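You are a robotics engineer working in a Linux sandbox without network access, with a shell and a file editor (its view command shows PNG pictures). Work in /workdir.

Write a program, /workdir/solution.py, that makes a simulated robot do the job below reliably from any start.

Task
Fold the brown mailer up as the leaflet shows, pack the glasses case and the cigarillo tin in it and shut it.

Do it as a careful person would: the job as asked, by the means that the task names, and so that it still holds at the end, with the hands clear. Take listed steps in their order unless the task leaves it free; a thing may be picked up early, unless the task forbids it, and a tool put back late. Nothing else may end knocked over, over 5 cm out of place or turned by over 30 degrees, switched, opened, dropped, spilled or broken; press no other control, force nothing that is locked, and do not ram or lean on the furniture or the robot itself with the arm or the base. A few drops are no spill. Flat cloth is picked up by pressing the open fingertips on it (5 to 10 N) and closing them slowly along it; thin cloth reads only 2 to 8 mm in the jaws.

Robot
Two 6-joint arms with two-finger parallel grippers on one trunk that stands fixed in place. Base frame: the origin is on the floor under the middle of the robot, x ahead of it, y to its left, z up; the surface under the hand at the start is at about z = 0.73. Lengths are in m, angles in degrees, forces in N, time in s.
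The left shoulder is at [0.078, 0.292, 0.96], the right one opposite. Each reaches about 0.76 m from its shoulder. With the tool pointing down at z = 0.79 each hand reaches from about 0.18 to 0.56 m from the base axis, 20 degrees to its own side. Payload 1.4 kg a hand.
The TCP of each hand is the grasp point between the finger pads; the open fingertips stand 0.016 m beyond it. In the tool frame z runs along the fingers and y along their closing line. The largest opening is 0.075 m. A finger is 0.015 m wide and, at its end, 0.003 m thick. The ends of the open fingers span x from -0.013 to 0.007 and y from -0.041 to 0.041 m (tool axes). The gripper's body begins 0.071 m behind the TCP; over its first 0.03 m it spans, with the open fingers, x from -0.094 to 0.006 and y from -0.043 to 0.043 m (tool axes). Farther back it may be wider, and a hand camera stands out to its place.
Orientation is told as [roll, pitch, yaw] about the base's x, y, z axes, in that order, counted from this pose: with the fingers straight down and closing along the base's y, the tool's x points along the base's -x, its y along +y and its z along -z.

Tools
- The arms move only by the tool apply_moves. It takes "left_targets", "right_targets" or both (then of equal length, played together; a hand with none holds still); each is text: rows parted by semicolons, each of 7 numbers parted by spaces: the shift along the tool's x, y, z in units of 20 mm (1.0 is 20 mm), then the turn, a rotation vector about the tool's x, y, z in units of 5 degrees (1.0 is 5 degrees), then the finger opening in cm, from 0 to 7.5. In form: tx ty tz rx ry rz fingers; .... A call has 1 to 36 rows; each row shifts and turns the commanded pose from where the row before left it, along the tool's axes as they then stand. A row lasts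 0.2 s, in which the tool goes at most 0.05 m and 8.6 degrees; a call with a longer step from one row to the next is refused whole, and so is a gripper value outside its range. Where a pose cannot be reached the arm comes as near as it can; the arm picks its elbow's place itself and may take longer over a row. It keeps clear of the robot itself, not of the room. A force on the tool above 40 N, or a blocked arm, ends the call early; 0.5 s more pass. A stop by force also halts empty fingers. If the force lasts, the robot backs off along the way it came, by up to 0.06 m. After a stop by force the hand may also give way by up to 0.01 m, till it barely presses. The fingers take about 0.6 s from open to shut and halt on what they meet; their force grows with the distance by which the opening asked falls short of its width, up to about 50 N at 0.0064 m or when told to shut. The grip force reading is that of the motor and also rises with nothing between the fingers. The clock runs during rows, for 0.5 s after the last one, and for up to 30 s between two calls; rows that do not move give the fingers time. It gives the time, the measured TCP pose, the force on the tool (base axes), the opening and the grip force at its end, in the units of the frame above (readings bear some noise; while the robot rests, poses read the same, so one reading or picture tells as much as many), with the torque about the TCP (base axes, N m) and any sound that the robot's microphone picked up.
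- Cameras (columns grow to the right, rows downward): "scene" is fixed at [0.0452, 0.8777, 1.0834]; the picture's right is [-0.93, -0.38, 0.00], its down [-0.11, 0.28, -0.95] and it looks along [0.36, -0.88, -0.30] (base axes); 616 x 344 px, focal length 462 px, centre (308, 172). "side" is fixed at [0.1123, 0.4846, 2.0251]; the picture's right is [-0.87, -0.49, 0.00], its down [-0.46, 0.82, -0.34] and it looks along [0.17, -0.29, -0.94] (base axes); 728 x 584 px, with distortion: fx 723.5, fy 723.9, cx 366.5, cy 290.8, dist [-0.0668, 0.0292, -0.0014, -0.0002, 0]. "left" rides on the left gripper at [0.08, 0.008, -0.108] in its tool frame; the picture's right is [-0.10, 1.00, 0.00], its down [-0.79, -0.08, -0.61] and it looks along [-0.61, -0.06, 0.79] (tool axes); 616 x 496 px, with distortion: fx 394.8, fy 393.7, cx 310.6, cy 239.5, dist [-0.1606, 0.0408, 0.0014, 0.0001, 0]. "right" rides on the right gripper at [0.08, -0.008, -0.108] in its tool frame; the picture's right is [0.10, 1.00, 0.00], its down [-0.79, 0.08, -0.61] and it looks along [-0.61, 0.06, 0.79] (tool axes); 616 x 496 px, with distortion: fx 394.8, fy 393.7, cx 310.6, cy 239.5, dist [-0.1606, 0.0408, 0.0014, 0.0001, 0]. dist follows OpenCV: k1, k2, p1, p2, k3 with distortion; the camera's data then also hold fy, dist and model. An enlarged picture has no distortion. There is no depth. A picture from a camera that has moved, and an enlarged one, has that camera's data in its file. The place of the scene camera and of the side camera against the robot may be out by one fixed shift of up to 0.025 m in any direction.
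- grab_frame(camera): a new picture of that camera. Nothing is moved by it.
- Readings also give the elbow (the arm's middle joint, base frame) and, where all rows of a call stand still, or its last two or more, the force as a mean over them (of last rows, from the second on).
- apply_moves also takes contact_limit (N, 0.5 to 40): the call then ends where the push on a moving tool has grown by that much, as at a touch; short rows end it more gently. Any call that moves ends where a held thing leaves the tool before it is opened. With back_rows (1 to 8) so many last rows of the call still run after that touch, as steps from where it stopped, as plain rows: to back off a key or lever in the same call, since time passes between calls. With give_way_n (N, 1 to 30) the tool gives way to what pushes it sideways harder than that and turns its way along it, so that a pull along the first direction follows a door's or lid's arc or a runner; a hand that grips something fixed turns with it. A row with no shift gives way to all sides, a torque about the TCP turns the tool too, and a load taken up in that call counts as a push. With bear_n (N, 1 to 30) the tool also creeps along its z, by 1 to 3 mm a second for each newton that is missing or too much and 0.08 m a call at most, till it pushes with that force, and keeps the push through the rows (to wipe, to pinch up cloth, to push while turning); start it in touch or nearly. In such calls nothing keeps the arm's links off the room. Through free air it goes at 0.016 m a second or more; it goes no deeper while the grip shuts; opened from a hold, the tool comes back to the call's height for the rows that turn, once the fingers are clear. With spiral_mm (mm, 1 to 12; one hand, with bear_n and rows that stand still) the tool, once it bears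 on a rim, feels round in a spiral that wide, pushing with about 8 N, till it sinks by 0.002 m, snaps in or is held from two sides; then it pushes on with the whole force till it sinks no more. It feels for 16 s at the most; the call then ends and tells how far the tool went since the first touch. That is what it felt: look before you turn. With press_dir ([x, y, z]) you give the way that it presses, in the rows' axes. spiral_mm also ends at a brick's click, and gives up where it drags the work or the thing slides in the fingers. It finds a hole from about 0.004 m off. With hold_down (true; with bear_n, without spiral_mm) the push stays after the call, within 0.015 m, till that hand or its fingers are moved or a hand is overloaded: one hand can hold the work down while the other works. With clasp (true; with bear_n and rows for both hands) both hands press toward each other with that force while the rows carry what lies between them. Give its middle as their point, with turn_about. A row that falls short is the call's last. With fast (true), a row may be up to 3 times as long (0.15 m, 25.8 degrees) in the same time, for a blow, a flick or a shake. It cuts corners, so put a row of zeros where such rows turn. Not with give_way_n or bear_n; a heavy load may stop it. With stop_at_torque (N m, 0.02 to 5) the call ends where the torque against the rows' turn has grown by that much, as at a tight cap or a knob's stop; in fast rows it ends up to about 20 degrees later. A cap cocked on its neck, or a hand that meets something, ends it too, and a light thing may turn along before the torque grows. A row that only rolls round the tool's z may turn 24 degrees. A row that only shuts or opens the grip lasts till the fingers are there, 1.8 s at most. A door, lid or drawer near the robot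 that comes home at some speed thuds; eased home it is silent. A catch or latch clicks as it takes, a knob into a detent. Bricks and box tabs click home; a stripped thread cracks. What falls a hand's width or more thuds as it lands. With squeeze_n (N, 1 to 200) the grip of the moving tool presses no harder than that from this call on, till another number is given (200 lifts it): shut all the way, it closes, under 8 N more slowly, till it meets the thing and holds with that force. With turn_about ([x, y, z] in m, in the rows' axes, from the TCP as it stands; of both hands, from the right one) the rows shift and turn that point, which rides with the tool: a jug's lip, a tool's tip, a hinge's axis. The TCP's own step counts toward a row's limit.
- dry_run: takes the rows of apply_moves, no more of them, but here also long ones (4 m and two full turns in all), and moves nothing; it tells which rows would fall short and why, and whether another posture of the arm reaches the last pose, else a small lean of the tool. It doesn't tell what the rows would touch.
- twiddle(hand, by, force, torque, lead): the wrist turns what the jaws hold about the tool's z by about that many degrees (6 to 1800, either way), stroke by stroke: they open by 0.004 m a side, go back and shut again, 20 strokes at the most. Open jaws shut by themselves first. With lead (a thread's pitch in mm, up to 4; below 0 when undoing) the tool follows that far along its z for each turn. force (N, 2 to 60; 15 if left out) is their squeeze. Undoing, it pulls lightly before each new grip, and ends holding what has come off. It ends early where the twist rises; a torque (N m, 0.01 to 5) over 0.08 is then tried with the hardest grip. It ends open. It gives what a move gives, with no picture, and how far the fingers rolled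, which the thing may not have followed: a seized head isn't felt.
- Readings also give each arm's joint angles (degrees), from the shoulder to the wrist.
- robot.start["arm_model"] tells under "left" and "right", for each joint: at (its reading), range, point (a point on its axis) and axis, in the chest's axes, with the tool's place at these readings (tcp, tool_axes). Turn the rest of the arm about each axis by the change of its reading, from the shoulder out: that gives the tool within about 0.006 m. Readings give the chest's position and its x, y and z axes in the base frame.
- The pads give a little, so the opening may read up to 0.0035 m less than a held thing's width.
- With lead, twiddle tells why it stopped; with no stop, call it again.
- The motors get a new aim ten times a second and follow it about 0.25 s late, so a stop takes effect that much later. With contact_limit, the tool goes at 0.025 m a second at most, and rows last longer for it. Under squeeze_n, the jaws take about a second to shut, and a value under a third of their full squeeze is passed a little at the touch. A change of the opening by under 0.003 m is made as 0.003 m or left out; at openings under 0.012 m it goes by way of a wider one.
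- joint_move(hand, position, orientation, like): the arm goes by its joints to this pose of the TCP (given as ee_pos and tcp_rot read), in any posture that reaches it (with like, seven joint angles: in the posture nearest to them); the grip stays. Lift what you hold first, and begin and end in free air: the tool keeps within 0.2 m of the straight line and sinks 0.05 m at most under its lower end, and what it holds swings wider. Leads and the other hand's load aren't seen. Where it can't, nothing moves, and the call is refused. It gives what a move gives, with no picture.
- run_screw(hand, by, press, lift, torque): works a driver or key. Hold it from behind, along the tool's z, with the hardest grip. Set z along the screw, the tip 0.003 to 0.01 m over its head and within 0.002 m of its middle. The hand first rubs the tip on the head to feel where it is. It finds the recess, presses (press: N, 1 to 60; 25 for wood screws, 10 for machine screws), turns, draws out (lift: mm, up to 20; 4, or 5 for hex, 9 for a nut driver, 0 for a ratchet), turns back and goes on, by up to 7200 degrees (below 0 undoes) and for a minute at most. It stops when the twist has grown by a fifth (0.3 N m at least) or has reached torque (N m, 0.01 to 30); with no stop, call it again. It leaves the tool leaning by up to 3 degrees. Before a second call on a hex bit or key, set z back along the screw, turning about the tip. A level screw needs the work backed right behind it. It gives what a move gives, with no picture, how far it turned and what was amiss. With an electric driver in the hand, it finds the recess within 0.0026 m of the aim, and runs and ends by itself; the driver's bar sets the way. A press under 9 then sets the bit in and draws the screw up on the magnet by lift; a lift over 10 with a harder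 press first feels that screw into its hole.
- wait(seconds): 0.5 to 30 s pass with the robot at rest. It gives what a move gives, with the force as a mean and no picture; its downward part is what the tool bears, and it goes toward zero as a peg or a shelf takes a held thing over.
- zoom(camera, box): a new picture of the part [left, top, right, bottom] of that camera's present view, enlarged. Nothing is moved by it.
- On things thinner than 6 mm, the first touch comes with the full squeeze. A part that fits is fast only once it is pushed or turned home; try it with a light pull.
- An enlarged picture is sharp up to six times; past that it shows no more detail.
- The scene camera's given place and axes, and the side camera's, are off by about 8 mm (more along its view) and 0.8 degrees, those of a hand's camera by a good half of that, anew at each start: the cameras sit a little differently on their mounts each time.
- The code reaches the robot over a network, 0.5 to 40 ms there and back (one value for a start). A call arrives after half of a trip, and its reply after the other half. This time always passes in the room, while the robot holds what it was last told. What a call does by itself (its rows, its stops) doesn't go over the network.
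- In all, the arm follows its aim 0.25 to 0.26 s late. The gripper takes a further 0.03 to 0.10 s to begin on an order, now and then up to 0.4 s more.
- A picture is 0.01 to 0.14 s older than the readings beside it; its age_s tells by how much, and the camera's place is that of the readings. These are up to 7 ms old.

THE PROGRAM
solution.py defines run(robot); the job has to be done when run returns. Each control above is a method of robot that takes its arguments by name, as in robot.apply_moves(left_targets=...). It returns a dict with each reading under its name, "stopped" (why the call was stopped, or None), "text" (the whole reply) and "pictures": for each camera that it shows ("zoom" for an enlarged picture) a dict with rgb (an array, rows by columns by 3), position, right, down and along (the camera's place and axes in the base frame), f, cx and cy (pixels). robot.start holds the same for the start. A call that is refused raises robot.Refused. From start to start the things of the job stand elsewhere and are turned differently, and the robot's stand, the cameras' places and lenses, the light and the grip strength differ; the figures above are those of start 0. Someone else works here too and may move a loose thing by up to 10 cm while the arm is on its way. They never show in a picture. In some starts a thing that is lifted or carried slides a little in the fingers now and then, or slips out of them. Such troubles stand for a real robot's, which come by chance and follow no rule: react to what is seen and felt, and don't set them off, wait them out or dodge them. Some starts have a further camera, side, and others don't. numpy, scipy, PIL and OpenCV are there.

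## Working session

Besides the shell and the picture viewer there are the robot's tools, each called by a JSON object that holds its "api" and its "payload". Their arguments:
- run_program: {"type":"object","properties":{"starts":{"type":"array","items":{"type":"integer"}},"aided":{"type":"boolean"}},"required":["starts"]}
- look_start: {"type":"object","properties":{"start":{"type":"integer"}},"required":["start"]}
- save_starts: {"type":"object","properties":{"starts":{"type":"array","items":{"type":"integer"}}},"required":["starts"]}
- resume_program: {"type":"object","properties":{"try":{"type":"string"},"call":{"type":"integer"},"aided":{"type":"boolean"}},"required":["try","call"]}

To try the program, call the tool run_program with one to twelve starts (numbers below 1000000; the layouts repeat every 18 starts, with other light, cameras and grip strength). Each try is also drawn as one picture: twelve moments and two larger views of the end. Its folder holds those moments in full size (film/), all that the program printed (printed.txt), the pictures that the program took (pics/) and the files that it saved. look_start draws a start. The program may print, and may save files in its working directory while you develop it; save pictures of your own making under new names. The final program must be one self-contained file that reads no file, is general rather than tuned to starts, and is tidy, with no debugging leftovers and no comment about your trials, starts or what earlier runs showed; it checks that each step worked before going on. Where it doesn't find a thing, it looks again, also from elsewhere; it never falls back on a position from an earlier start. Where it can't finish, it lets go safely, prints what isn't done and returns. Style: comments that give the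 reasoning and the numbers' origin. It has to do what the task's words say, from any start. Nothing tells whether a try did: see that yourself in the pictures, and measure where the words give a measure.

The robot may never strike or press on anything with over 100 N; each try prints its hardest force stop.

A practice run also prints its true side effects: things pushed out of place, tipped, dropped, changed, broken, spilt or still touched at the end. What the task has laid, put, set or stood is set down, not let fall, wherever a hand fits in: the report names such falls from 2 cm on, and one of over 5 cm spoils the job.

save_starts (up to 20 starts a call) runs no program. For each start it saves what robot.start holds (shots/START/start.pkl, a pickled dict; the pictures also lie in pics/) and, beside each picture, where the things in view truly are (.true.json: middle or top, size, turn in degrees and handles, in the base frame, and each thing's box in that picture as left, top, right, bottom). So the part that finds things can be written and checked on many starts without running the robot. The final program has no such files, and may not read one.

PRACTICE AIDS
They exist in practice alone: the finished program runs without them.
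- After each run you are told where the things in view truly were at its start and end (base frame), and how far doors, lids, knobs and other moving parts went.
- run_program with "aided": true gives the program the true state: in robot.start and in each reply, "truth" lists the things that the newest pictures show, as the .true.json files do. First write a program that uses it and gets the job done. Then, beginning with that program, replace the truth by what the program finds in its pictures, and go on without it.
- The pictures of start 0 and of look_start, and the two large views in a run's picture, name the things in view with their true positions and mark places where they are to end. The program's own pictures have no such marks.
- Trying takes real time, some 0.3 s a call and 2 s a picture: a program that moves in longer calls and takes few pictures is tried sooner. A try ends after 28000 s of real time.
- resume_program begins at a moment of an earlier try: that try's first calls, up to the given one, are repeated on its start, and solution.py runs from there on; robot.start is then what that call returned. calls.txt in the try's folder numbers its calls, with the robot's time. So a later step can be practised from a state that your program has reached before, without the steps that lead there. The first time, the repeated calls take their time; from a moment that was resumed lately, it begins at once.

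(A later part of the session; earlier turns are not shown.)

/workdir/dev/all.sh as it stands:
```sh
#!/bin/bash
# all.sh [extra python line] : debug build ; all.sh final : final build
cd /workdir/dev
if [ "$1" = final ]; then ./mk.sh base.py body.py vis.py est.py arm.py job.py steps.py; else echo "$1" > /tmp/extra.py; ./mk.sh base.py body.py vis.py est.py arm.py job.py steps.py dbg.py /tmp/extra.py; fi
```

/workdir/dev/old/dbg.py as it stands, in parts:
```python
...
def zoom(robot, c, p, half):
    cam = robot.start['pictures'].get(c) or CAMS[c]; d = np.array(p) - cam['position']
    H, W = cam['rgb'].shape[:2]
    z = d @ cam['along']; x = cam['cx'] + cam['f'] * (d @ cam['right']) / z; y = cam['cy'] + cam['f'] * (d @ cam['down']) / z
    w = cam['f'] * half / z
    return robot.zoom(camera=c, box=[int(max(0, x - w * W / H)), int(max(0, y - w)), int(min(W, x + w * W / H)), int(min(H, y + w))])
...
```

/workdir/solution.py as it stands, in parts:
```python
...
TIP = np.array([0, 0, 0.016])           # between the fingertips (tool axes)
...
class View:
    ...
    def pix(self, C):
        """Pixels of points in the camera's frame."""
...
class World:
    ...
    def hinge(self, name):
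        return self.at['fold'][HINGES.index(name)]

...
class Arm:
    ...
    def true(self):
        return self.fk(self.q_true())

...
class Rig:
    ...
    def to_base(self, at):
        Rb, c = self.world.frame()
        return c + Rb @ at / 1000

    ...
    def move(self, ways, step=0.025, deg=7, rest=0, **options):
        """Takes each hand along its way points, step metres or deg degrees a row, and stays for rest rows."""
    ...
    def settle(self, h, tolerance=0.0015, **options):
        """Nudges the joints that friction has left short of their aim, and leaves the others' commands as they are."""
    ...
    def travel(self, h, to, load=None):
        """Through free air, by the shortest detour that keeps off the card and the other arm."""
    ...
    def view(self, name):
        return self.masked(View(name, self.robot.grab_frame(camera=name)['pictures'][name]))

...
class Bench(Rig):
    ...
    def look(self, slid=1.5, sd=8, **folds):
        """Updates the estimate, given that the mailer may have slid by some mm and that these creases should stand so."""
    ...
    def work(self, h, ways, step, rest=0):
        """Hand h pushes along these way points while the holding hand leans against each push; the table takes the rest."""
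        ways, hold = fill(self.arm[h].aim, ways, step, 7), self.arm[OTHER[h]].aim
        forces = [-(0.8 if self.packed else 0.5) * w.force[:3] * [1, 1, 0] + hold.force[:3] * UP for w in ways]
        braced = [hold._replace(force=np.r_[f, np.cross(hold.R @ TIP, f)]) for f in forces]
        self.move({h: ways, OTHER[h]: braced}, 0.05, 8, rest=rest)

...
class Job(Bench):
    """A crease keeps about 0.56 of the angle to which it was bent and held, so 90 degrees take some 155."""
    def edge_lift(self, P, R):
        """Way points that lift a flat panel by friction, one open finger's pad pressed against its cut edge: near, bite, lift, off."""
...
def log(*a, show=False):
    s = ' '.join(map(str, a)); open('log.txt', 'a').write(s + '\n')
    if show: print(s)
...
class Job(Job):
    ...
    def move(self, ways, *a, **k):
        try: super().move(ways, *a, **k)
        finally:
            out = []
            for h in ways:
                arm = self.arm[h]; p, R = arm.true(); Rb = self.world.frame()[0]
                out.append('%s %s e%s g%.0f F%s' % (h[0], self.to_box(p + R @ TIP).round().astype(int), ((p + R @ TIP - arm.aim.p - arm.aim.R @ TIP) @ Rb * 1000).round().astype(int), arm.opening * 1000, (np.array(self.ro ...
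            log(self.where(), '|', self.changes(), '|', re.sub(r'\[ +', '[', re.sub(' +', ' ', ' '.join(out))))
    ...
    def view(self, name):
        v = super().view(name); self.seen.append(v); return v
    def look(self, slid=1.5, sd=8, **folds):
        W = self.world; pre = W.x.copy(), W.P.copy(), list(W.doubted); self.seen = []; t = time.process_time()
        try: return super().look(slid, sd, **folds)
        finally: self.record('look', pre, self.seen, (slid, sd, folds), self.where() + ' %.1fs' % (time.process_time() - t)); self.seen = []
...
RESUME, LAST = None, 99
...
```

{"api": "run_program", "payload": {"starts": [2,0,16,13], "aided": true}}

```text
start 2: the program ran to its end; ended at 239 s after 186 calls; force stops 0; side effects: none; picture: runs/049_start2/film.png
truly, at the start (base frame, m): brown mailer middle [0.346, 0.14, 0.731], turned -106.0 degrees; glasses case middle [0.405, -0.208, 0.748], turned -117.0 degrees; brown mailer inside top [0.35, 0.138, 0.733], turned -106.0 degrees; cigarillo tin middle [0.483, -0.248, 0.747], turned -117.0 degrees; brown mailer left outer wall middle [0.383, 0.267, 0.731], turned to -0.0 degrees (shut 90.0, open 0.0); brown mailer front wall middle [0.257, 0.165, 0.731], turned to 0.0 degrees (shut 90.0, open 0.0); brown mailer left front ear middle [0.291, 0.281, 0.731], turned to -0.0 degrees (shut 90.0, open 0.0); brown mailer back wall middle [0.435, 0.114, 0.731], turned to -0.0 degrees (shut 90.0, open 0.0); brown mailer left wall top middle [0.393, 0.303, 0.731], turned to 0.0 degrees (shut 90.0, open 0.0); brown mailer left back ear middle [0.468, 0.231, 0.731], turned to 0.0 degrees (shut 90.0, open 0.0); brown mailer left inner wall middle [0.403, 0.338, 0.731], turned to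 0.0 degrees (shut 90.0, open 0.0); brown mailer right outer wall middle [0.309, 0.012, 0.731], turned to -0.0 degrees (shut 90.0, open 0.0); brown mailer right front ear middle [0.224, 0.048, 0.731], turned to -0.0 degrees (shut 90.0, open 0.0); brown mailer right back ear middle [0.4, -0.002, 0.731], turned to 0.0 degrees (shut 90.0, open 0.0); brown mailer lid middle [0.523, 0.088, 0.731], turned to -0.0 degrees (shut 90.0, open 0.0); brown mailer left lid wing middle [0.554, 0.196, 0.731], turned to 0.0 degrees (shut 90.0, open 0.0)
truly, at the end (base frame, m): brown mailer middle [0.36, 0.17, 0.732], turned -103.0 degrees; glasses case middle [0.405, -0.208, 0.748], turned -117.0 degrees; brown mailer inside top [0.364, 0.169, 0.733], turned -103.0 degrees; cigarillo tin middle [0.483, -0.248, 0.747], turned -117.0 degrees; brown mailer left front ear middle [0.297, 0.308, 0.732], turned to 0.0 degrees (shut 90.0, open 0.0); brown mailer left inner wall middle [0.406, 0.371, 0.732], turned to 0.0 degrees (shut 90.0, open 0.0); brown mailer left wall top middle [0.398, 0.336, 0.732], turned to -0.1 degrees (shut 90.0, open 0.0); grey parts board middle [0.443, -0.228, 0.734], turned -117.0 degrees; brown mailer left outer wall middle [0.389, 0.299, 0.732], turned to 0.0 degrees (shut 90.0, open 0.0); brown mailer right inner wall middle [0.315, -0.032, 0.732], turned to 0.0 degrees (shut 90.0, open 0.0); brown mailer left back ear middle [0.471, 0.243, 0.758], turned to 88.1 degrees (shut 90.0, open 0.0); brown mailer front wall middle [0.27, 0.19, 0.732], turned to 0.0 degrees (shut 90.0, open 0.0); brown mailer right wall top middle [0.323, 0.004, 0.732], turned to 0.1 degrees (shut 90.0, open 0.0); brown mailer right outer wall middle [0.331, 0.041, 0.732],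 turned to 0.0 degrees (shut 90.0, open 0.0); brown mailer right back ear middle [0.423, 0.031, 0.732], turned to 0.2 degrees (shut 90.0, open 0.0); brown mailer back wall middle [0.451, 0.149, 0.732], turned to -0.0 degrees (shut 90.0, open 0.0)
truly, parts that move: brown mailer left outer wall turns from 90 (shut) to 0 (open) degrees: -0 at the start, -0 to 0.1 on the way, 0 at the end; brown mailer front wall turns from 90 (shut) to 0 (open) degrees: 0 at the start, 0 to 0.1 on the way, 0 at the end; brown mailer left front ear turns from 90 (shut) to 0 (open) degrees: -0 at the start, -0 to -0 on the way, 0 at the end; brown mailer back wall turns from 90 (shut) to 0 (open) degrees: -0 at the start, -0.1 to 0.2 on the way, -0 at the end; brown mailer left wall top turns from 90 (shut) to 0 (open) degrees: 0 at the start, -0.1 to 0 on the way, -0.1 at the end; brown mailer left back ear turns from 90 (shut) to 0 (open) degrees: 0 at the start, 0 to 155.3 on the way, 88.1 at the end; brown mailer left inner wall turns from 90 (shut) to 0 (open) degrees: 0 at the start, -0.1 to 0 on the way, 0 at the end; brown mailer right outer wall turns from 90 (shut) to 0 (open) degrees: -0 at the start, -0 to 0.5 on the way, 0 at the end
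112.8 #86 TROUBLE the panel did not come up
143.2 #112 TROUBLE the panel did not come up
173.2 #137 TROUBLE the panel did not come up
Not done: raise the front wall (the panel did not come up).
END 239 s

start 0: the program ran to its end; ended at 252 s after 192 calls; force stops 0; side effects: none; picture: runs/049_start0/film.png
truly, at the start (base frame, m): brown mailer middle [0.273, 0.217, 0.731], turned -105.0 degrees; glasses case middle [0.31, -0.233, 0.748], turned -9.0 degrees; brown mailer inside top [0.277, 0.216, 0.733], turned -105.0 degrees; cigarillo tin middle [0.324, -0.147, 0.747], turned -9.0 degrees; brown mailer right inner wall middle [0.219, 0.017, 0.731], turned to 0.0 degrees (shut 90.0, open 0.0); brown mailer right wall top middle [0.229, 0.053, 0.731], turned to 0.0 degrees (shut 90.0, open 0.0); brown mailer right outer wall middle [0.239, 0.089, 0.731], turned to -0.0 degrees (shut 90.0, open 0.0); brown mailer right back ear middle [0.33, 0.076, 0.731], turned to 0.0 degrees (shut 90.0, open 0.0); brown mailer back wall middle [0.363, 0.193, 0.731], turned to -0.0 degrees (shut 90.0, open 0.0); grey parts board middle [0.317, -0.191, 0.734], turned -9.0 degrees; brown mailer front wall middle [0.184, 0.241, 0.731], turned to 0.0 degrees (shut 90.0, open 0.0); brown mailer right lid wing middle [0.422, 0.06, 0.731], turned to 0.0 degrees (shut 90.0, open 0.0); brown mailer right front ear middle [0.153, 0.124, 0.731], turned to -0.0 degrees (shut 90.0, open 0.0); brown mailer left outer wall middle [0.308, 0.345, 0.731], turned to -0.0 degrees (shut 90.0, open 0.0); brown mailer left back ear middle [0.394, 0.31, 0.731], turned to 0.0 degrees (shut 90.0, open 0.0); brown mailer lid middle [0.451, 0.169, 0.731], turned to -0.0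 degrees (shut 90.0, open 0.0)
truly, at the end (base frame, m): brown mailer middle [0.379, 0.222, 0.731], turned -100.0 degrees; glasses case middle [0.31, -0.233, 0.748], turned -9.0 degrees; brown mailer inside top [0.383, 0.221, 0.733], turned -100.0 degrees; cigarillo tin middle [0.324, -0.147, 0.747], turned -9.0 degrees; brown mailer left front ear middle [0.31, 0.357, 0.732], turned to -0.0 degrees (shut 90.0, open 0.0); grey parts board middle [0.317, -0.191, 0.734], turned -9.0 degrees; brown mailer left wall top middle [0.409, 0.389, 0.732], turned to -0.1 degrees (shut 90.0, open 0.0); brown mailer left inner wall middle [0.416, 0.425, 0.732], turned to -0.0 degrees (shut 90.0, open 0.0); brown mailer left outer wall middle [0.403, 0.352, 0.732], turned to 0.1 degrees (shut 90.0, open 0.0); brown mailer front wall middle [0.288, 0.238, 0.732], turned to 0.8 degrees (shut 90.0, open 0.0); brown mailer left back ear middle [0.486, 0.3, 0.758], turned to 88.0 degrees (shut 90.0, open 0.0); brown mailer back wall middle [0.471, 0.206, 0.731], turned to -0.0 degrees (shut 90.0, open 0.0); brown mailer right inner wall middle [0.343, 0.019, 0.732], turned to 0.0 degrees (shut 90.0, open 0.0); brown mailer right front ear middle [0.268, 0.119, 0.732], turned to 0.4 degrees (shut 90.0, open 0.0); brown mailer left lid wing middle [0.581, 0.3, 0.732], turned to 0.0 degrees (shut 90.0, open 0.0); brown mailer right wall top middle [0.349, 0.055, 0.732], turned to 0.1 degrees (shut 90.0, open 0.0)
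truly, parts that move: brown mailer right inner wall turns from 90 (shut) to 0 (open) degrees: 0 at the start, 0 to 0 on the way, 0 at the end; brown mailer right wall top turns from 90 (shut) to 0 (open) degrees: 0 at the start, 0 to 0.1 on the way, 0.1 at the end; brown mailer right outer wall turns from 90 (shut) to 0 (open) degrees: -0 at the start, -0 to 0.2 on the way, 0 at the end; brown mailer right back ear turns from 90 (shut) to 0 (open) degrees: 0 at the start, 0 to 0.2 on the way, 0.2 at the end; brown mailer back wall turns from 90 (shut) to 0 (open) degrees: -0 at the start, -0.3 to 0.6 on the way, -0 at the end; brown mailer front wall turns from 90 (shut) to 0 (open) degrees: 0 at the start, 0 to 0.8 on the way, 0.8 at the end; brown mailer right lid wing turns from 90 (shut) to 0 (open) degrees: 0 at the start, 0 to 0 on the way, 0 at the end; brown mailer right front ear turns from 90 (shut) to 0 (open) degrees: -0 at the start, -0 to 0.4 on the way, 0.4 at the end
118.0 #89 TROUBLE the panel did not come up
149.2 #115 TROUBLE the panel did not come up
206.7 #161 TROUBLE the panel did not come up
Not done: raise the front wall (the panel did not come up).
END 252 s

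start 16: the program ran to its end; ended at 875 s after 548 calls; force stops 1, the hardest at 40 N; side effects: none; picture: runs/049_start16/film.png
truly, at the start (base frame, m): brown mailer middle [0.479, 0.155, 0.731], turned -79.0 degrees; glasses case middle [0.584, -0.177, 0.748], turned 116.0 degrees; brown mailer inside top [0.483, 0.156, 0.733], turned -79.0 degrees; cigarillo tin middle [0.505, -0.216, 0.747], turned 116.0 degrees; brown mailer left inner wall middle [0.439, 0.358, 0.731], turned to 0.0 degrees (shut 90.0, open 0.0); brown mailer left wall top middle [0.446, 0.322, 0.731], turned to 0.0 degrees (shut 90.0, open 0.0); brown mailer left front ear middle [0.366, 0.256, 0.731], turned to -0.0 degrees (shut 90.0, open 0.0); brown mailer left outer wall middle [0.453, 0.285, 0.731], turned to -0.0 degrees (shut 90.0, open 0.0); brown mailer left back ear middle [0.546, 0.292, 0.731], turned to 0.0 degrees (shut 90.0, open 0.0); grey parts board middle [0.545, -0.197, 0.734], turned 116.0 degrees; brown mailer left lid wing middle [0.639, 0.301, 0.731], turned to 0.0 degrees (shut 90.0, open 0.0)
truly, at the end (base frame, m): brown mailer middle [0.458, 0.167, 0.731], turned -100.0 degrees; glasses case middle [0.44, 0.167, 0.743], turned -98.0 degrees; brown mailer inside top [0.462, 0.166, 0.733], turned -100.0 degrees; cigarillo tin middle [0.434, 0.171, 0.763], turned -97.0 degrees; brown mailer tuck flap middle [0.398, 0.177, 0.855], turned to 61.7 degrees (shut 90.0, open 0.0); brown mailer left lid wing middle [0.47, 0.249, 0.814], turned to 97.7 degrees (shut 90.0, open 0.0); brown mailer left wall top middle [0.474, 0.26, 0.8], turned to 89.8 degrees (shut 90.0, open 0.0); brown mailer left front ear middle [0.442, 0.266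, 0.764], turned to 89.5 degrees (shut 90.0, open 0.0); brown mailer left outer wall middle [0.474, 0.264, 0.766], turned to 89.6 degrees (shut 90.0, open 0.0); brown mailer left inner wall middle [0.473, 0.257, 0.766], turned to 89.6 degrees (shut 90.0, open 0.0); brown mailer front wall middle [0.4, 0.176, 0.765], turned to 90.7 degrees (shut 90.0, open 0.0); brown mailer left back ear middle [0.506, 0.255, 0.764], turned to 89.5 degrees (shut 90.0, open 0.0); brown mailer lid middle [0.47, 0.164, 0.834], turned to 53.5 degrees (shut 90.0, open 0.0); grey parts board middle [0.545, -0.196, 0.734], turned 116.0 degrees; brown mailer right wall top middle [0.442, 0.073, 0.8], turned to 81.5 degrees (shut 90.0, open 0.0); brown mailer right lid wing middle [0.442, 0.085, 0.814], turned to 99.6 degrees (shut 90.0, open 0.0)
truly, parts that move: brown mailer left inner wall turns from 90 (shut) to 0 (open) degrees: 0 at the start, 0 to 109.6 on the way, 89.6 at the end; brown mailer left wall top turns from 90 (shut) to 0 (open) degrees: 0 at the start, 0 to 97.3 on the way, 89.8 at the end; brown mailer left front ear turns from 90 (shut) to 0 (open) degrees: -0 at the start, -38.7 to 153 on the way, 89.5 at the end; brown mailer left outer wall turns from 90 (shut) to 0 (open) degrees: -0 at the start, -0 to 90.9 on the way, 89.6 at the end; brown mailer left back ear turns from 90 (shut) to 0 (open) degrees: 0 at the start, 0 to 155.2 on the way, 89.5 at the end; brown mailer left lid wing turns from 90 (shut) to 0 (open) degrees: 0 at the start, 0 to 172 on the way, 97.7 at the end; brown mailer right front ear turns from 90 (shut) to 0 (open) degrees: -0 at the start, -44.9 to 152.8 on the way, 89.5 at the end; brown mailer right inner wall turns from 90 (shut) to 0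 (open) degrees: 0 at the start, 0 to 109.4 on the way, 97.8 at the end
457.1 #308 TROUBLE stopped in row 2 (right hand): the force on the tool passed its limit at 40 N (the reading
504.2 #339 TROUBLE the tabs did not click
768.3 #500 TROUBLE the lid sprang open
803.9 #516 TROUBLE the lid sprang open
837.3 #532 TROUBLE the lid sprang open
Not done: shut the lid (the left hand has missed its grip).
END 875 s

start 13: the program ran to its end; ended at 253 s after 194 calls; force stops 0; side effects: none; picture: runs/049_start13/film.png
truly, at the start (base frame, m): brown mailer middle [0.368, 0.252, 0.731], turned -46.0 degrees; glasses case middle [0.464, -0.255, 0.748], turned 45.0 degrees; brown mailer inside top [0.37, 0.255, 0.733], turned -46.0 degrees; cigarillo tin middle [0.402, -0.193, 0.747], turned 45.0 degrees; brown mailer right front ear middle [0.387, 0.101, 0.731], turned to -0.0 degrees (shut 90.0, open 0.0); grey parts board middle [0.434, -0.225, 0.734], turned 45.0 degrees; brown mailer front wall middle [0.301, 0.187, 0.731], turned to 0.0 degrees (shut 90.0, open 0.0); brown mailer left front ear middle [0.217, 0.275, 0.731], turned to -0.0 degrees (shut 90.0, open 0.0); brown mailer right inner wall middle [0.512, 0.104, 0.731], turned to 0.0 degrees (shut 90.0, open 0.0); brown mailer right wall top middle [0.486, 0.13, 0.731], turned to 0.0 degrees (shut 90.0, open 0.0); brown mailer left outer wall middle [0.275, 0.347, 0.731], turned to -0.0 degrees (shut 90.0, open 0.0); brown mailer right outer wall middle [0.46, 0.157, 0.731], turned to -0.0 degrees (shut 90.0, open 0.0); brown mailer left wall top middle [0.249, 0.373, 0.731], turned to 0.0 degrees (shut 90.0, open 0.0); brown mailer back wall middle [0.434, 0.317, 0.731],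 turned to -0.0 degrees (shut 90.0, open 0.0); brown mailer left inner wall middle [0.223, 0.4, 0.731], turned to 0.0 degrees (shut 90.0, open 0.0); brown mailer left back ear middle [0.348, 0.403, 0.731], turned to 0.0 degrees (shut 90.0, open 0.0)
truly, at the end (base frame, m): brown mailer middle [0.389, 0.169, 0.732], turned -95.0 degrees; glasses case middle [0.464, -0.255, 0.748], turned 45.0 degrees; brown mailer inside top [0.393, 0.168, 0.733], turned -95.0 degrees; cigarillo tin middle [0.402, -0.193, 0.747], turned 45.0 degrees; brown mailer left inner wall middle [0.407, 0.375, 0.732], turned to 0.1 degrees (shut 90.0, open 0.0); brown mailer left front ear middle [0.309, 0.298, 0.732], turned to 0.0 degrees (shut 90.0, open 0.0); brown mailer left wall top middle [0.404, 0.338, 0.732], turned to 0.1 degrees (shut 90.0, open 0.0); grey parts board middle [0.434, -0.225, 0.734], turned 45.0 degrees; brown mailer left outer wall middle [0.401, 0.301, 0.732], turned to 0.0 degrees (shut 90.0, open 0.0); brown mailer left back ear middle [0.489, 0.257, 0.758], turned to 86.5 degrees (shut 90.0, open 0.0); brown mailer right inner wall middle [0.371, -0.037, 0.732], turned to 0.0 degrees (shut 90.0, open 0.0); brown mailer front wall middle [0.297, 0.177, 0.732], turned to 0.9 degrees (shut 90.0, open 0.0); brown mailer right wall top middle [0.375, 0.0, 0.732], turned to 0.0 degrees (shut 90.0, open 0.0); brown mailer right outer wall middle [0.378, 0.037, 0.732], turned to 0.1 degrees (shut 90.0, open 0.0); brown mailer right front ear middle [0.288, 0.056, 0.732], turned to 0.7 degrees (shut 90.0, open 0.0); brown mailer back wall middle [0.482, 0.161, 0.732], turned to -0.0 degrees (shut 90.0, open 0.0)
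truly, parts that move: brown mailer right front ear turns from 90 (shut) to 0 (open) degrees: -0 at the start, -0 to 0.7 on the way, 0.7 at the end; brown mailer front wall turns from 90 (shut) to 0 (open) degrees: 0 at the start, 0 to 0.9 on the way, 0.9 at the end; brown mailer left front ear turns from 90 (shut) to 0 (open) degrees: -0 at the start, -0 to -0 on the way, 0 at the end; brown mailer right inner wall turns from 90 (shut) to 0 (open) degrees: 0 at the start, 0 to 0 on the way, 0 at the end; brown mailer right wall top turns from 90 (shut) to 0 (open) degrees: 0 at the start, 0 to 0 on the way, 0 at the end; brown mailer left outer wall turns from 90 (shut) to 0 (open) degrees: -0 at the start, -0 to 0.1 on the way, 0 at the end; brown mailer right outer wall turns from 90 (shut) to 0 (open) degrees: -0 at the start, -0 to 0.4 on the way, 0.1 at the end; brown mailer left wall top turns from 90 (shut) to 0 (open) degrees: 0 at the start, 0 to 0.1 on the way, 0.1 at the end
120.5 #88 TROUBLE the panel did not come up
152.6 #115 TROUBLE the panel did not come up
183.3 #143 TROUBLE the panel did not come up
Not done: raise the front wall (the panel did not come up).
END 252 s
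```

```bash
cd /workdir/runs; grep -v "travel\|lift_off\|let_go\|calibrate\|survey" 049_start2/log.txt | sed -n 3,48p | cut -c1-170
```

```text
arms [-0.   0.1  0.   1.4  2.1  0.5] [-0.3  0.2  0.2  0.  -0.7 -1.8] [0.9 5.6 0.3] [ 7.3 -3.8  5.6] {'glasses case': array([ 408.5, -209.6,   64. ]), 'cigarillo tin': arr
-- 1 fold the left back ear #22
   hold right [ 34. -21.   4.] [ 38. -20. -15.]
 40.6 #26 hold:1169 0.5s LOOK m0.89 box [-1.   0.7  0.1]  
 43.6 #27 hold:1174 |  box 348 142 -16 t0 | r [27 -18 7] e[-6 3 3] g0 F[-3 -8 23]
   option (88, 0, 10, 3)
 48.0 #29 raise_edge:1283 |  | l [85 111 11] e[-3 -7 -2] g74 F[0 0 0]
 48.0 #32 raise_edge:1284 0.5s LOOK m0.86 box [-0.8  0.8  0.1]  
 49.3 #33 raise_edge:1286 |  | l [86 118 12] e[-2 0 0] g74 F[-2 -1 1]
 51.1 #35 raise_edge:1288 |  | l [95 118 5] e[7 0 0] g74 F[-1 0 7]
 52.3 #36 raise_edge:1289 |  | l [95 118 5] e[7 6 0] g75 F[3 6 6]
 55.0 #37 raise_edge:1290 | bearL=52 | l [94 90 48] e[6 -3 2] g75 F[2 3 2] r [26 -21 6] e[-7 3 2] g0 F[-3 -6 22]
 56.5 #38 raise_edge:1291 | bearL=22 | l [88 118 36] e[0 -4 -1] g74 F[-3 0 0] r [25 -22 6] e[-7 2 2] g0 F[-2 -5 21]
 56.5 #41 raise_edge:1292 1.3s LOOK m0.91 box [-0.5  1.2  0.1]  
 59.4 #42 crease_flat:1339 |  | l [84 141 29] e[-4 2 -1] g30 F[-4 -2 0]
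 60.3 #43 crease_flat:1339 | bearL=13 | l [84 139 8] e[-4 0 -2] g30 F[0 0 1]
 69.0 #45 crease_flat:1339 | bearL=155 | l [87 39 24] e[-1 -6 -2] g30 F[0 0 2] r [27 -21 7] e[-5 3 2] g0 F[-2 -6 22]
 71.3 #46 crease_flat:1341 | bearL=88 | l [88 83 85] e[0 -3 -1] g30 F[0 -1 -1] r [27 -21 7] e[-5 3 2] g0 F[-2 -6 24]
 71.3 #49 crease_flat:1342 1.4s LOOK m0.90 box [-0.6  1.   0.1] bearL-4 
-- 2 slide the blank within reach #49
   best (0, 90)
 80.7 #55 drag:1243 0.5s LOOK m0.93 box [ 0.1  0.3 -0. ] bearL-3 
 82.5 #56 drag:1244 |  | l [90 92 27] e[-2 -3 0] g40 F[0 1 1]
 83.8 #57 drag:1245 | bearL=91 box 348 143 -17 t0 | l [91 93 26] e[-1 -2 -2] g2 F[0 0 4]
 85.3 #58 slide:1223 |  box 350 169 -9 t0 | l [71 131 25] e[-1 -2 -2] g2 F[4 1 -1]
 88.7 #64 drag:1249 0.5s LOOK m0.92 box [-0.1  0.3 -0.1] bearL-3 
-- 3 raise the front wall #64
   hold right [ 32. -15.   4.] [20. -9. -3.]
 93.7 #68 hold:1169 0.5s LOOK m0.91 box [-0.1  0.7 -0.1] bearL-3 
 96.8 #69 hold:1174 |  | r [28 -17 4] e[-4 -2 0] g0 F[0 -1 22]
   option (45, 24, 7, 5)
101.6 #71 raise_edge:1283 |  | l [-100 39 16] e[-4 -1 1] g75 F[1 1 2]
101.6 #74 raise_edge:1284 0.5s LOOK m0.87 box [-0.1  1.  -0.1] bearL-3 
102.8 #75 raise_edge:1286 |  | l [-101 39 15] e[-4 -2 0] g75 F[1 1 -1]
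106.8 #80 raise_edge:1288 |  | l [-94 41 9] e[2 0 2] g75 F[-2 1 10]
107.8 #81 raise_edge:1289 |  | l [-89 40 9] e[1 -1 2] g75 F[-6 2 4]
111.1 #82 raise_edge:1290 |  box 360 170 -12 t0 | l [-8 57 71] e[58 17 12] g75 F[-1 2 -1] r [31 -18 4] e[-1 -3 0] g0 F[4 -3 21]
112.8 #83 raise_edge:1291 |  | l [-102 36 49] e[-3 -4 2] g75 F[1 0 0] r [32 -18 4] e[0 -3 0] g0 F[1 -1 22]
112.8 #86 raise_edge:1292 1.2s LOOK m0.87 box [-0.9  0.8  0.8] bearL-3 
112.8 #86 TROUBLE the panel did not come up
120.1 #93 recover:1748 5.9s LOOK m0.94 box [-0.6  0.6 -0.2]  
   hold right [ 32. -15.   4.] [20. -9. -3.]
128.5 #97 hold:1169 0.4s LOOK m0.92 box [-0.7  0.7 -0.2]  
131.5 #98 hold:1174 |  | r [33 -21 4] e[1 -5 0] g0 F[-1 -2 22]
   option (45, 24, 7, 5)
134.2 #100 raise_edge:1283 |  | l [-103 37 14] e[-7 -4 -1] g75 F[-1 1 1]
```

```bash
cd /workdir/runs; for s in 0 13 16; do echo; awk '/-- 3/{f=1} f' 049_start$s/log.txt | grep -v "travel\|lift_off\|let_go\|calibrate\|survey" | sed -n 2,14p | cut -c1-150; done
```

```text
   hold right [ 32. -15.   4.] [20. -9. -3.]
100.1 #74 hold:1169 0.5s LOOK m0.92 box [-1.4  0.6  0.5]  
103.4 #75 hold:1174 |  box 357 223 -3 t0 | r [28 -20 4] e[-4 -4 1] g0 F[-1 -2 22]
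   option (30, 24, 7, 5)
108.5 #77 raise_edge:1283 |  | l [-103 24 14] e[-7 -1 0] g75 F[0 2 2]
108.5 #80 raise_edge:1284 0.4s LOOK m0.89 box [-1.1  0.8  0.7]  
109.7 #81 raise_edge:1286 |  | l [-102 24 13] e[-6 -2 -1] g75 F[0 -1 0]
111.6 #83 raise_edge:1288 |  | l [-94 26 8] e[2 1 2] g75 F[-1 1 7]
112.8 #84 raise_edge:1289 |  | l [-91 26 7] e[-1 1 0] g75 F[-7 1 5]
116.2 #85 raise_edge:1290 |  box 369 222 -7 t0 | l [-8 42 71] e[58 17 12] g75 F[-1 1 -2] r [30 -24 3] e[-1 -7 -1] g0 F[2 -3 20]
118.0 #86 raise_edge:1291 |  | l [-103 21 50] e[-4 -4 2] g75 F[0 -1 -1] r [30 -22 2] e[-2 -6 -1] g0 F[1 -1 20]
118.0 #89 raise_edge:1292 1.2s LOOK m0.91 box [-2.2  1.6  0.7]  
118.0 #89 TROUBLE the panel did not come up

   hold right [ 32. -15.   4.] [20. -9. -3.]
102.0 #72 hold:1169 0.5s LOOK m0.94 box [-1.   1.2  0.7]  
105.3 #73 hold:1174 |  | r [23 -20 5] e[-9 -5 1] g0 F[-1 -2 23]
   option (45, 24, 7, 7.5)
110.5 #75 raise_edge:1283 |  | l [-101 40 13] e[-5 0 -1] g75 F[0 0 1]
110.5 #78 raise_edge:1284 0.4s LOOK m0.90 box [-0.9  1.6  0.9]  
111.7 #79 raise_edge:1286 |  | l [-102 39 12] e[-5 -2 -2] g75 F[1 1 0]
114.4 #82 raise_edge:1288 |  | l [-96 40 9] e[0 0 2] g75 F[-2 1 8]
115.3 #83 raise_edge:1289 |  box 383 170 -3 t0 | l [-92 41 7] e[-1 0 1] g75 F[-7 2 5]
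118.7 #84 raise_edge:1290 |  box 388 170 -5 t0 | l [-4 53 73] e[62 12 15] g75 F[0 1 -1] r [25 -24 2] e[-7 -9 -1] g0 F[2 -4 21]
120.5 #85 raise_edge:1291 |  | l [-103 39 45] e[-4 -1 -2] g75 F[2 0 -1] r [28 -23 4] e[-4 -7 0] g0 F[-2 -4 22]
120.5 #88 raise_edge:1292 1.2s LOOK m0.89 box [-1.2  1.8  0.9]  
120.5 #88 TROUBLE the panel did not come up

   hold right [ 32. -15.   4.] [20. -9. -3.]
 99.8 #72 hold:1169 0.5s LOOK m0.89 box [-0.9  2.4  0.3]  
102.9 #73 hold:1174 |  | r [30 -17 1] e[-2 -2 -3] g0 F[1 -1 21]
   option (30, 24, 7, 5)
108.0 #75 raise_edge:1283 |  | l [-103 24 13] e[-7 -1 -1] g75 F[0 1 1]
108.0 #78 raise_edge:1284 0.4s LOOK m0.82 box [-0.7  2.4  0.3]  
109.1 #79 raise_edge:1286 |  | l [-104 24 13] e[-8 -2 -2] g75 F[-1 0 1]
111.0 #81 raise_edge:1288 |  | l [-96 26 5] e[0 1 -2] g75 F[-1 -1 1]
112.2 #82 raise_edge:1289 |  | l [-90 26 6] e[0 1 -1] g75 F[-5 0 0]
115.6 #83 raise_edge:1290 | front=49 | l [-67 27 56] e[-2 1 -3] g75 F[-8 2 0] r [28 -16 1] e[-3 -1 -3] g0 F[5 -1 20]
117.4 #84 raise_edge:1291 | front=21 | l [-104 24 47] e[-5 -1 -1] g75 F[1 -1 -2] r [30 -15 2] e[-2 0 -1] g0 F[-2 -3 19]
117.4 #87 raise_edge:1292 1.3s LOOK m0.83 box [-0.5  2.6  0.3]  
119.4 #88 crease_flat:1339 |  | l [-113 24 37] e[-6 -2 -1] g50 F[0 0 0]
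```

```bash
cd /workdir; grep -n "def front_wall" -A12 dev/old/job.py | cut -c1-200; grep -n "def edge_lift" -A28 dev/old/job.py | cut -c1-200; grep -i "front\|option\|bite" runs/039_start2/printed.txt | head -8 | cut -c1-200
```

```text
148:    def front_wall(self, h):
149-        s = SIDE[h]
150-        self.crease_flat(h, lambda o: Panel(['front'], np.array([-59, s * o[0], 0]), -U, 68, 190), lambda o, tilt: turn(V, -tilt) @ lean(s * 90, 0, -s * o[1]),
151-                         [(v, r, 7, g) for r in (0, 12, 24) for v in (30, 45) for g in (7.5, 5)], 157, [(28, 0), (28, -s * 15)])
152-    def side_panel(self, h, u):
153-        return Panel(['top' + CREASE[h], 'inner' + CREASE[h]], np.array([u, SIDE[h] * 170, 0]), SIDE[h] * V, 68.3, 112)
154-    def inner_hinge(self, h, u, outer, hook):
155-        """Where the inner wall turns, with the bend shared alike by the two creases of the top strip."""
156-        e = SIDE[h] * V
157-        return U * u + e * 98.2 + rise(e, outer)[0] * 68.1 + rise(e, outer + hook / 2)[0] * 6.7
158-    def side_up(self, h, outer, fold_to):
159-        s = SIDE[h]
160-        def path(o, hook):
82:    def edge_lift(self, P, R):
83-        c, e, L = P.hinge, P.e, P.length
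84-        need = MOMENT * P.width / L
85-        N = 1 + 3 * need if len(P.names) == 1 else 5
86-        pad = np.sign(R[:, 1] @ e)
87-        at = lambda r, z, f=(0, 0, 0): self.way(c + e * r + UP * z, R, 7.5, f, pad)
88-        near = [at(L + 7, 30), at(L + 6, 8)]
89-        bite = [at(L + 6, 0, -3 * UP), at(L, 0, -4.5 * e - 1.5 * UP), at(L, 0, -N * e)]
90-        lift = []
91-        for deg in range(5, 51 + 20 * (len(P.names) - 1), 5):
92-            r, t = rise(e, deg)
93-            lift.append(self.way(c + r * L, R, 7.5, t * need * min(1, deg / 20) - r * N * (1 - deg / 150), pad))
94-        return near, bite, lift, [at(r @ e * L + 10, r[2] * L + 2), at(L + 9, L * 0.6)]
95-    def push(self, c, e, L, deg, need, R, grip, drop=12):
96-        """The pad of the outer finger against the underside of a panel of length L that stands at deg."""
97-        r, t = rise(e, deg)
98-        down = R[:, 2] - np.cross(e, UP) * (R[:, 2] @ np.cross(e, UP))
99-        down = unit(down)
100-        tip = r * L + down * min(drop, L * r[2] - 4) if down @ t < 0 else r * (L - drop)
101-        return self.way(c + UP * 1.5 + tip - t * 1.5, R, grip, need * (t - r * np.interp(deg, (20, 45, 90), (1.5, 1, 0))), np.sign(R[:, 1] @ e))
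102-    def overfold(self, P, R, grip, start, top):
103-        need = MOMENT * P.width / (P.length - 8)
104-        more = 2.6 if P.names == ['front'] else 1
105-        ways = [self.push(P.hinge, P.e, P.length, deg, need * np.interp(deg, (start, start + 18, 130, 150), (0.3, 1, 1, more)), R, grip) for deg in np.linspace(start, top, 24)]
106-        return [slack(ways[0])._replace(p=ways[0].p + self.world.frame()[0] @ P.e * 0.01)] + ways
107-    def brace(self, h, force):
108-        """The holding hand h leans against this push."""
109-        w = self.arm[h].aim
110-        f = -(0.8 if self.packed else 0.5) * force[:3] * [1, 1, 0] + w.force[:3] * UP
-- 2 front_wall left
 92.9 #63 lifted | front=42 box 380 141 -4 t0 | [-72.  25.  53.] F[-8.  2.  0.] [ 27. -15.   3.] F[ 5. -2. 22.]
 94.7 #65 let go | front=16 box 380 141 -4 t0 | [-105.   25.   48.] F[ 2. -1. -1.] [ 27. -15.   3.] F[ 1. -1. 22.]
106.7 #68 over | front=149 fearL=-35 fearR=-37 box 380 142 -4 t0 | [16. 18. 37.] F[-6.  2. 14.] [ 28. -15.   3.] F[ 1. -2. 21.]
109.7 #71 rest | front=84 fearL=-16 fearR=-16 box 380 142 -4 t0 | [-34.  21. 103.] F[ 0. -0. -2.] [ 29. -14.   5.] F[-2. -2. 22.]
-- 3 front_ear left
117.0 #77 gripped | front=91 box 380 142 -4 t0 | [-68. 132.  42.] F[-2. -1.  1.] [ 29. -14.   5.] F[-1. -3. 22.]
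129.6 #83 rest | fearL=85 front=85 box 380 142 -4 t0 | [-15.  96.  90.] F[-0. -0. -2.] [ 29. -14.   5.] F[-1. -2. 21.]
```

```bash
cd /workdir/dev; cat > /tmp/x1.py <<'E'
RESUME='/workdir/runs/049_start2/s3.pkl'; LAST=4
def peek(j, h, tag, pad=None, half=40):
    arm=j.arm[h]; p,R=arm.true(); at=p+R@TIP if pad is None else pad
    px=j.scene.pix((at-j.scene.p)@j.scene.R)
    j.robot.zoom(camera='scene', box=[int(px[0]-half*1.3),int(px[1]-half),int(px[0]+half*1.3),int(px[1]+half*.6)])
    v=j.view(h); log('peek',tag)
def raise_edge(self, h, P, R):
    near = self.edge_lift(P, R)[0]
    self.travel(h, near[0]); self.move({h: near[1:]}, 0.012); self.look()
    near, bite, lift, off = self.edge_lift(P, R)
    self.move({h: near[1:]}); self.settle(h)
    spot=self.to_base([-127,P.hinge[1],5])
    self.move({h: bite[:1]}, 0.004); peek(self,h,'down',spot)
    self.move({h: bite[1:2]}, 0.003); peek(self,h,'bite',spot)
    self.work(h, bite[2:], 0.006); peek(self,h,'press',spot)
    self.work(h, lift[:1], 0.006); peek(self,h,'5',spot)
    self.work(h, lift[1:2], 0.006); peek(self,h,'10',spot)
    self.work(h, lift[2:4], 0.006); peek(self,h,'20',spot)
    raise KeyError
Job.raise_edge=raise_edge
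E
./all.sh "$(cat /tmp/x1.py)"; grep -c . ../solution.py
```

```text
1653
```

{"api": "resume_program", "payload": {"try": "049_start2", "call": 64, "aided": true}}

```text
start 2: the program ran to its end; ended at 126 s after 39 calls; force stops 0; side effects: none; picture: runs/050_start2/film.png
truly, at the start (base frame, m): brown mailer middle [0.346, 0.14, 0.731], turned -106.0 degrees; glasses case middle [0.405, -0.208, 0.748], turned -117.0 degrees; brown mailer inside top [0.35, 0.138, 0.733], turned -106.0 degrees; cigarillo tin middle [0.483, -0.248, 0.747], turned -117.0 degrees; brown mailer left outer wall middle [0.383, 0.267, 0.731], turned to -0.0 degrees (shut 90.0, open 0.0); brown mailer front wall middle [0.257, 0.165, 0.731], turned to 0.0 degrees (shut 90.0, open 0.0); brown mailer left front ear middle [0.291, 0.281, 0.731], turned to -0.0 degrees (shut 90.0, open 0.0); brown mailer back wall middle [0.435, 0.114, 0.731], turned to -0.0 degrees (shut 90.0, open 0.0); brown mailer left wall top middle [0.393, 0.303, 0.731], turned to 0.0 degrees (shut 90.0, open 0.0); brown mailer left back ear middle [0.468, 0.231, 0.731], turned to 0.0 degrees (shut 90.0, open 0.0); brown mailer left inner wall middle [0.403, 0.338, 0.731], turned to 0.0 degrees (shut 90.0, open 0.0); brown mailer right outer wall middle [0.309, 0.012, 0.731], turned to -0.0 degrees (shut 90.0, open 0.0); brown mailer right front ear middle [0.224, 0.048, 0.731], turned to -0.0 degrees (shut 90.0, open 0.0); brown mailer right back ear middle [0.4, -0.002, 0.731], turned to 0.0 degrees (shut 90.0, open 0.0); brown mailer lid middle [0.523, 0.088, 0.731], turned to -0.0 degrees (shut 90.0, open 0.0); brown mailer left lid wing middle [0.554, 0.196, 0.731], turned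 to 0.0 degrees (shut 90.0, open 0.0)
truly, at the end (base frame, m): brown mailer middle [0.359, 0.17, 0.732], turned -101.0 degrees; glasses case middle [0.405, -0.208, 0.748], turned -117.0 degrees; brown mailer inside top [0.363, 0.169, 0.733], turned -101.0 degrees; cigarillo tin middle [0.483, -0.248, 0.747], turned -117.0 degrees; brown mailer left inner wall middle [0.4, 0.372, 0.732], turned to -0.1 degrees (shut 90.0, open 0.0); brown mailer left front ear middle [0.294, 0.307, 0.732], turned to 0.0 degrees (shut 90.0, open 0.0); brown mailer left wall top middle [0.393, 0.336, 0.732], turned to -0.1 degrees (shut 90.0, open 0.0); grey parts board middle [0.443, -0.228, 0.734], turned -117.0 degrees; brown mailer left outer wall middle [0.386, 0.299, 0.732], turned to 0.1 degrees (shut 90.0, open 0.0); brown mailer left back ear middle [0.468, 0.245, 0.758], turned to 88.1 degrees (shut 90.0, open 0.0); brown mailer right inner wall middle [0.318, -0.033, 0.732], turned to 0.0 degrees (shut 90.0, open 0.0); brown mailer front wall middle [0.268, 0.188, 0.732], turned to 0.0 degrees (shut 90.0, open 0.0); brown mailer right wall top middle [0.326, 0.003, 0.732], turned to 0.0 degrees (shut 90.0, open 0.0); brown mailer right outer wall middle [0.333, 0.04, 0.732], turned to 0.0 degrees (shut 90.0, open 0.0); brown mailer back wall middle [0.451, 0.151, 0.732], turned to -0.0 degrees (shut 90.0, open 0.0); brown mailer right back ear middle [0.425, 0.032, 0.732], turned to 0.1 degrees (shut 90.0, open 0.0)
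truly, parts that move: brown mailer left outer wall turns from 90 (shut) to 0 (open) degrees: -0 at the start, -0 to 0.1 on the way, 0.1 at the end; brown mailer front wall turns from 90 (shut) to 0 (open) degrees: 0 at the start, 0 to 5.4 on the way, 0 at the end; brown mailer left front ear turns from 90 (shut) to 0 (open) degrees: -0 at the start, -0 to -0 on the way, 0 at the end; brown mailer back wall turns from 90 (shut) to 0 (open) degrees: -0 at the start, -0 to -0 on the way, -0 at the end; brown mailer left wall top turns from 90 (shut) to 0 (open) degrees: 0 at the start, -0.1 to 0 on the way, -0.1 at the end; brown mailer left back ear turns from 90 (shut) to 0 (open) degrees: 0 at the start, 0 to 155.3 on the way, 88.1 at the end; brown mailer left inner wall turns from 90 (shut) to 0 (open) degrees: 0 at the start, -0.1 to 0 on the way, -0.1 at the end; brown mailer right outer wall turns from 90 (shut) to 0 (open) degrees: -0 at the start, -0 to 0.4 on the way, 0 at the end
ERROR
Not done: raise the front wall (error).
END 126 s
```

```bash
cd /workdir; grep "raise_edge:" runs/050_start2/log.txt | cut -c1-150; ls runs/050_start2/pics/*.png | tail -13 | xargs -n1 basename | tr '\n' ' '; python3 - <<'E'
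import cv2,glob,numpy as np
z=sorted(glob.glob('/workdir/runs/050_start2/pics/*zoom.png'))[-6:]; l=sorted(glob.glob('/workdir/runs/050_start2/pics/*left.png'))[-6:]
Z=[cv2.resize(cv2.imread(f),(400,246)) for f in z]; L=[cv2.resize(cv2.imread(f)[190:436,108:508],(400,246)) for f in l]
cv2.imwrite('/workdir/pics/a.png',np.vstack([np.hstack(Z[:3]),np.hstack(Z[3:]),np.hstack(L[:3])]))
E
```

```text
101.1 #71 raise_edge:1929 |  | l [-100 39 16] e[-4 -2 2] g75 F[0 1 1]
101.1 #74 raise_edge:1929 0.5s LOOK m0.86 box [-0.   0.8 -0.1] bearL-3 
102.3 #75 raise_edge:1931 |  | l [-99 39 16] e[-3 -1 1] g75 F[2 1 -2]
106.3 #80 raise_edge:1933 |  | l [-90 42 9] e[6 2 3] g75 F[1 1 7]
107.3 #83 raise_edge:1934 |  | l [-90 40 9] e[0 -1 2] g75 F[-6 3 4]
108.8 #86 raise_edge:1935 |  | l [-91 39 9] e[0 -2 3] g75 F[-14 2 2] r [28 -19 3] e[-4 -4 -1] g0 F[6 -2 21]
109.6 #89 raise_edge:1936 | front=2 | l [-90 39 12] e[0 -2 -1] g75 F[-12 2 -4] r [28 -19 3] e[-4 -4 -1] g0 F[5 -2 21]
110.3 #92 raise_edge:1937 | front=5 box 356 170 -10 t0 | l [-86 42 16] e[3 1 -2] g75 F[-11 3 -3] r [29 -19 3] e[-3 -4 -1] g0 F[6 -3 22]
111.3 #95 raise_edge:1938 | front=0 box 360 170 -11 t0 | l [-38 54 39] e[48 13 9] g75 F[0 0 -2] r [30 -19 3] e[-2 -4 -1] g0 F[5 -4 20]
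090_zoom.png 098_zoom.png 099_left.png 101_zoom.png 102_left.png 104_zoom.png 105_left.png 107_zoom.png 108_left.png 110_zoom.png 111_left.png 113_zoom.png 114_left.png 
```

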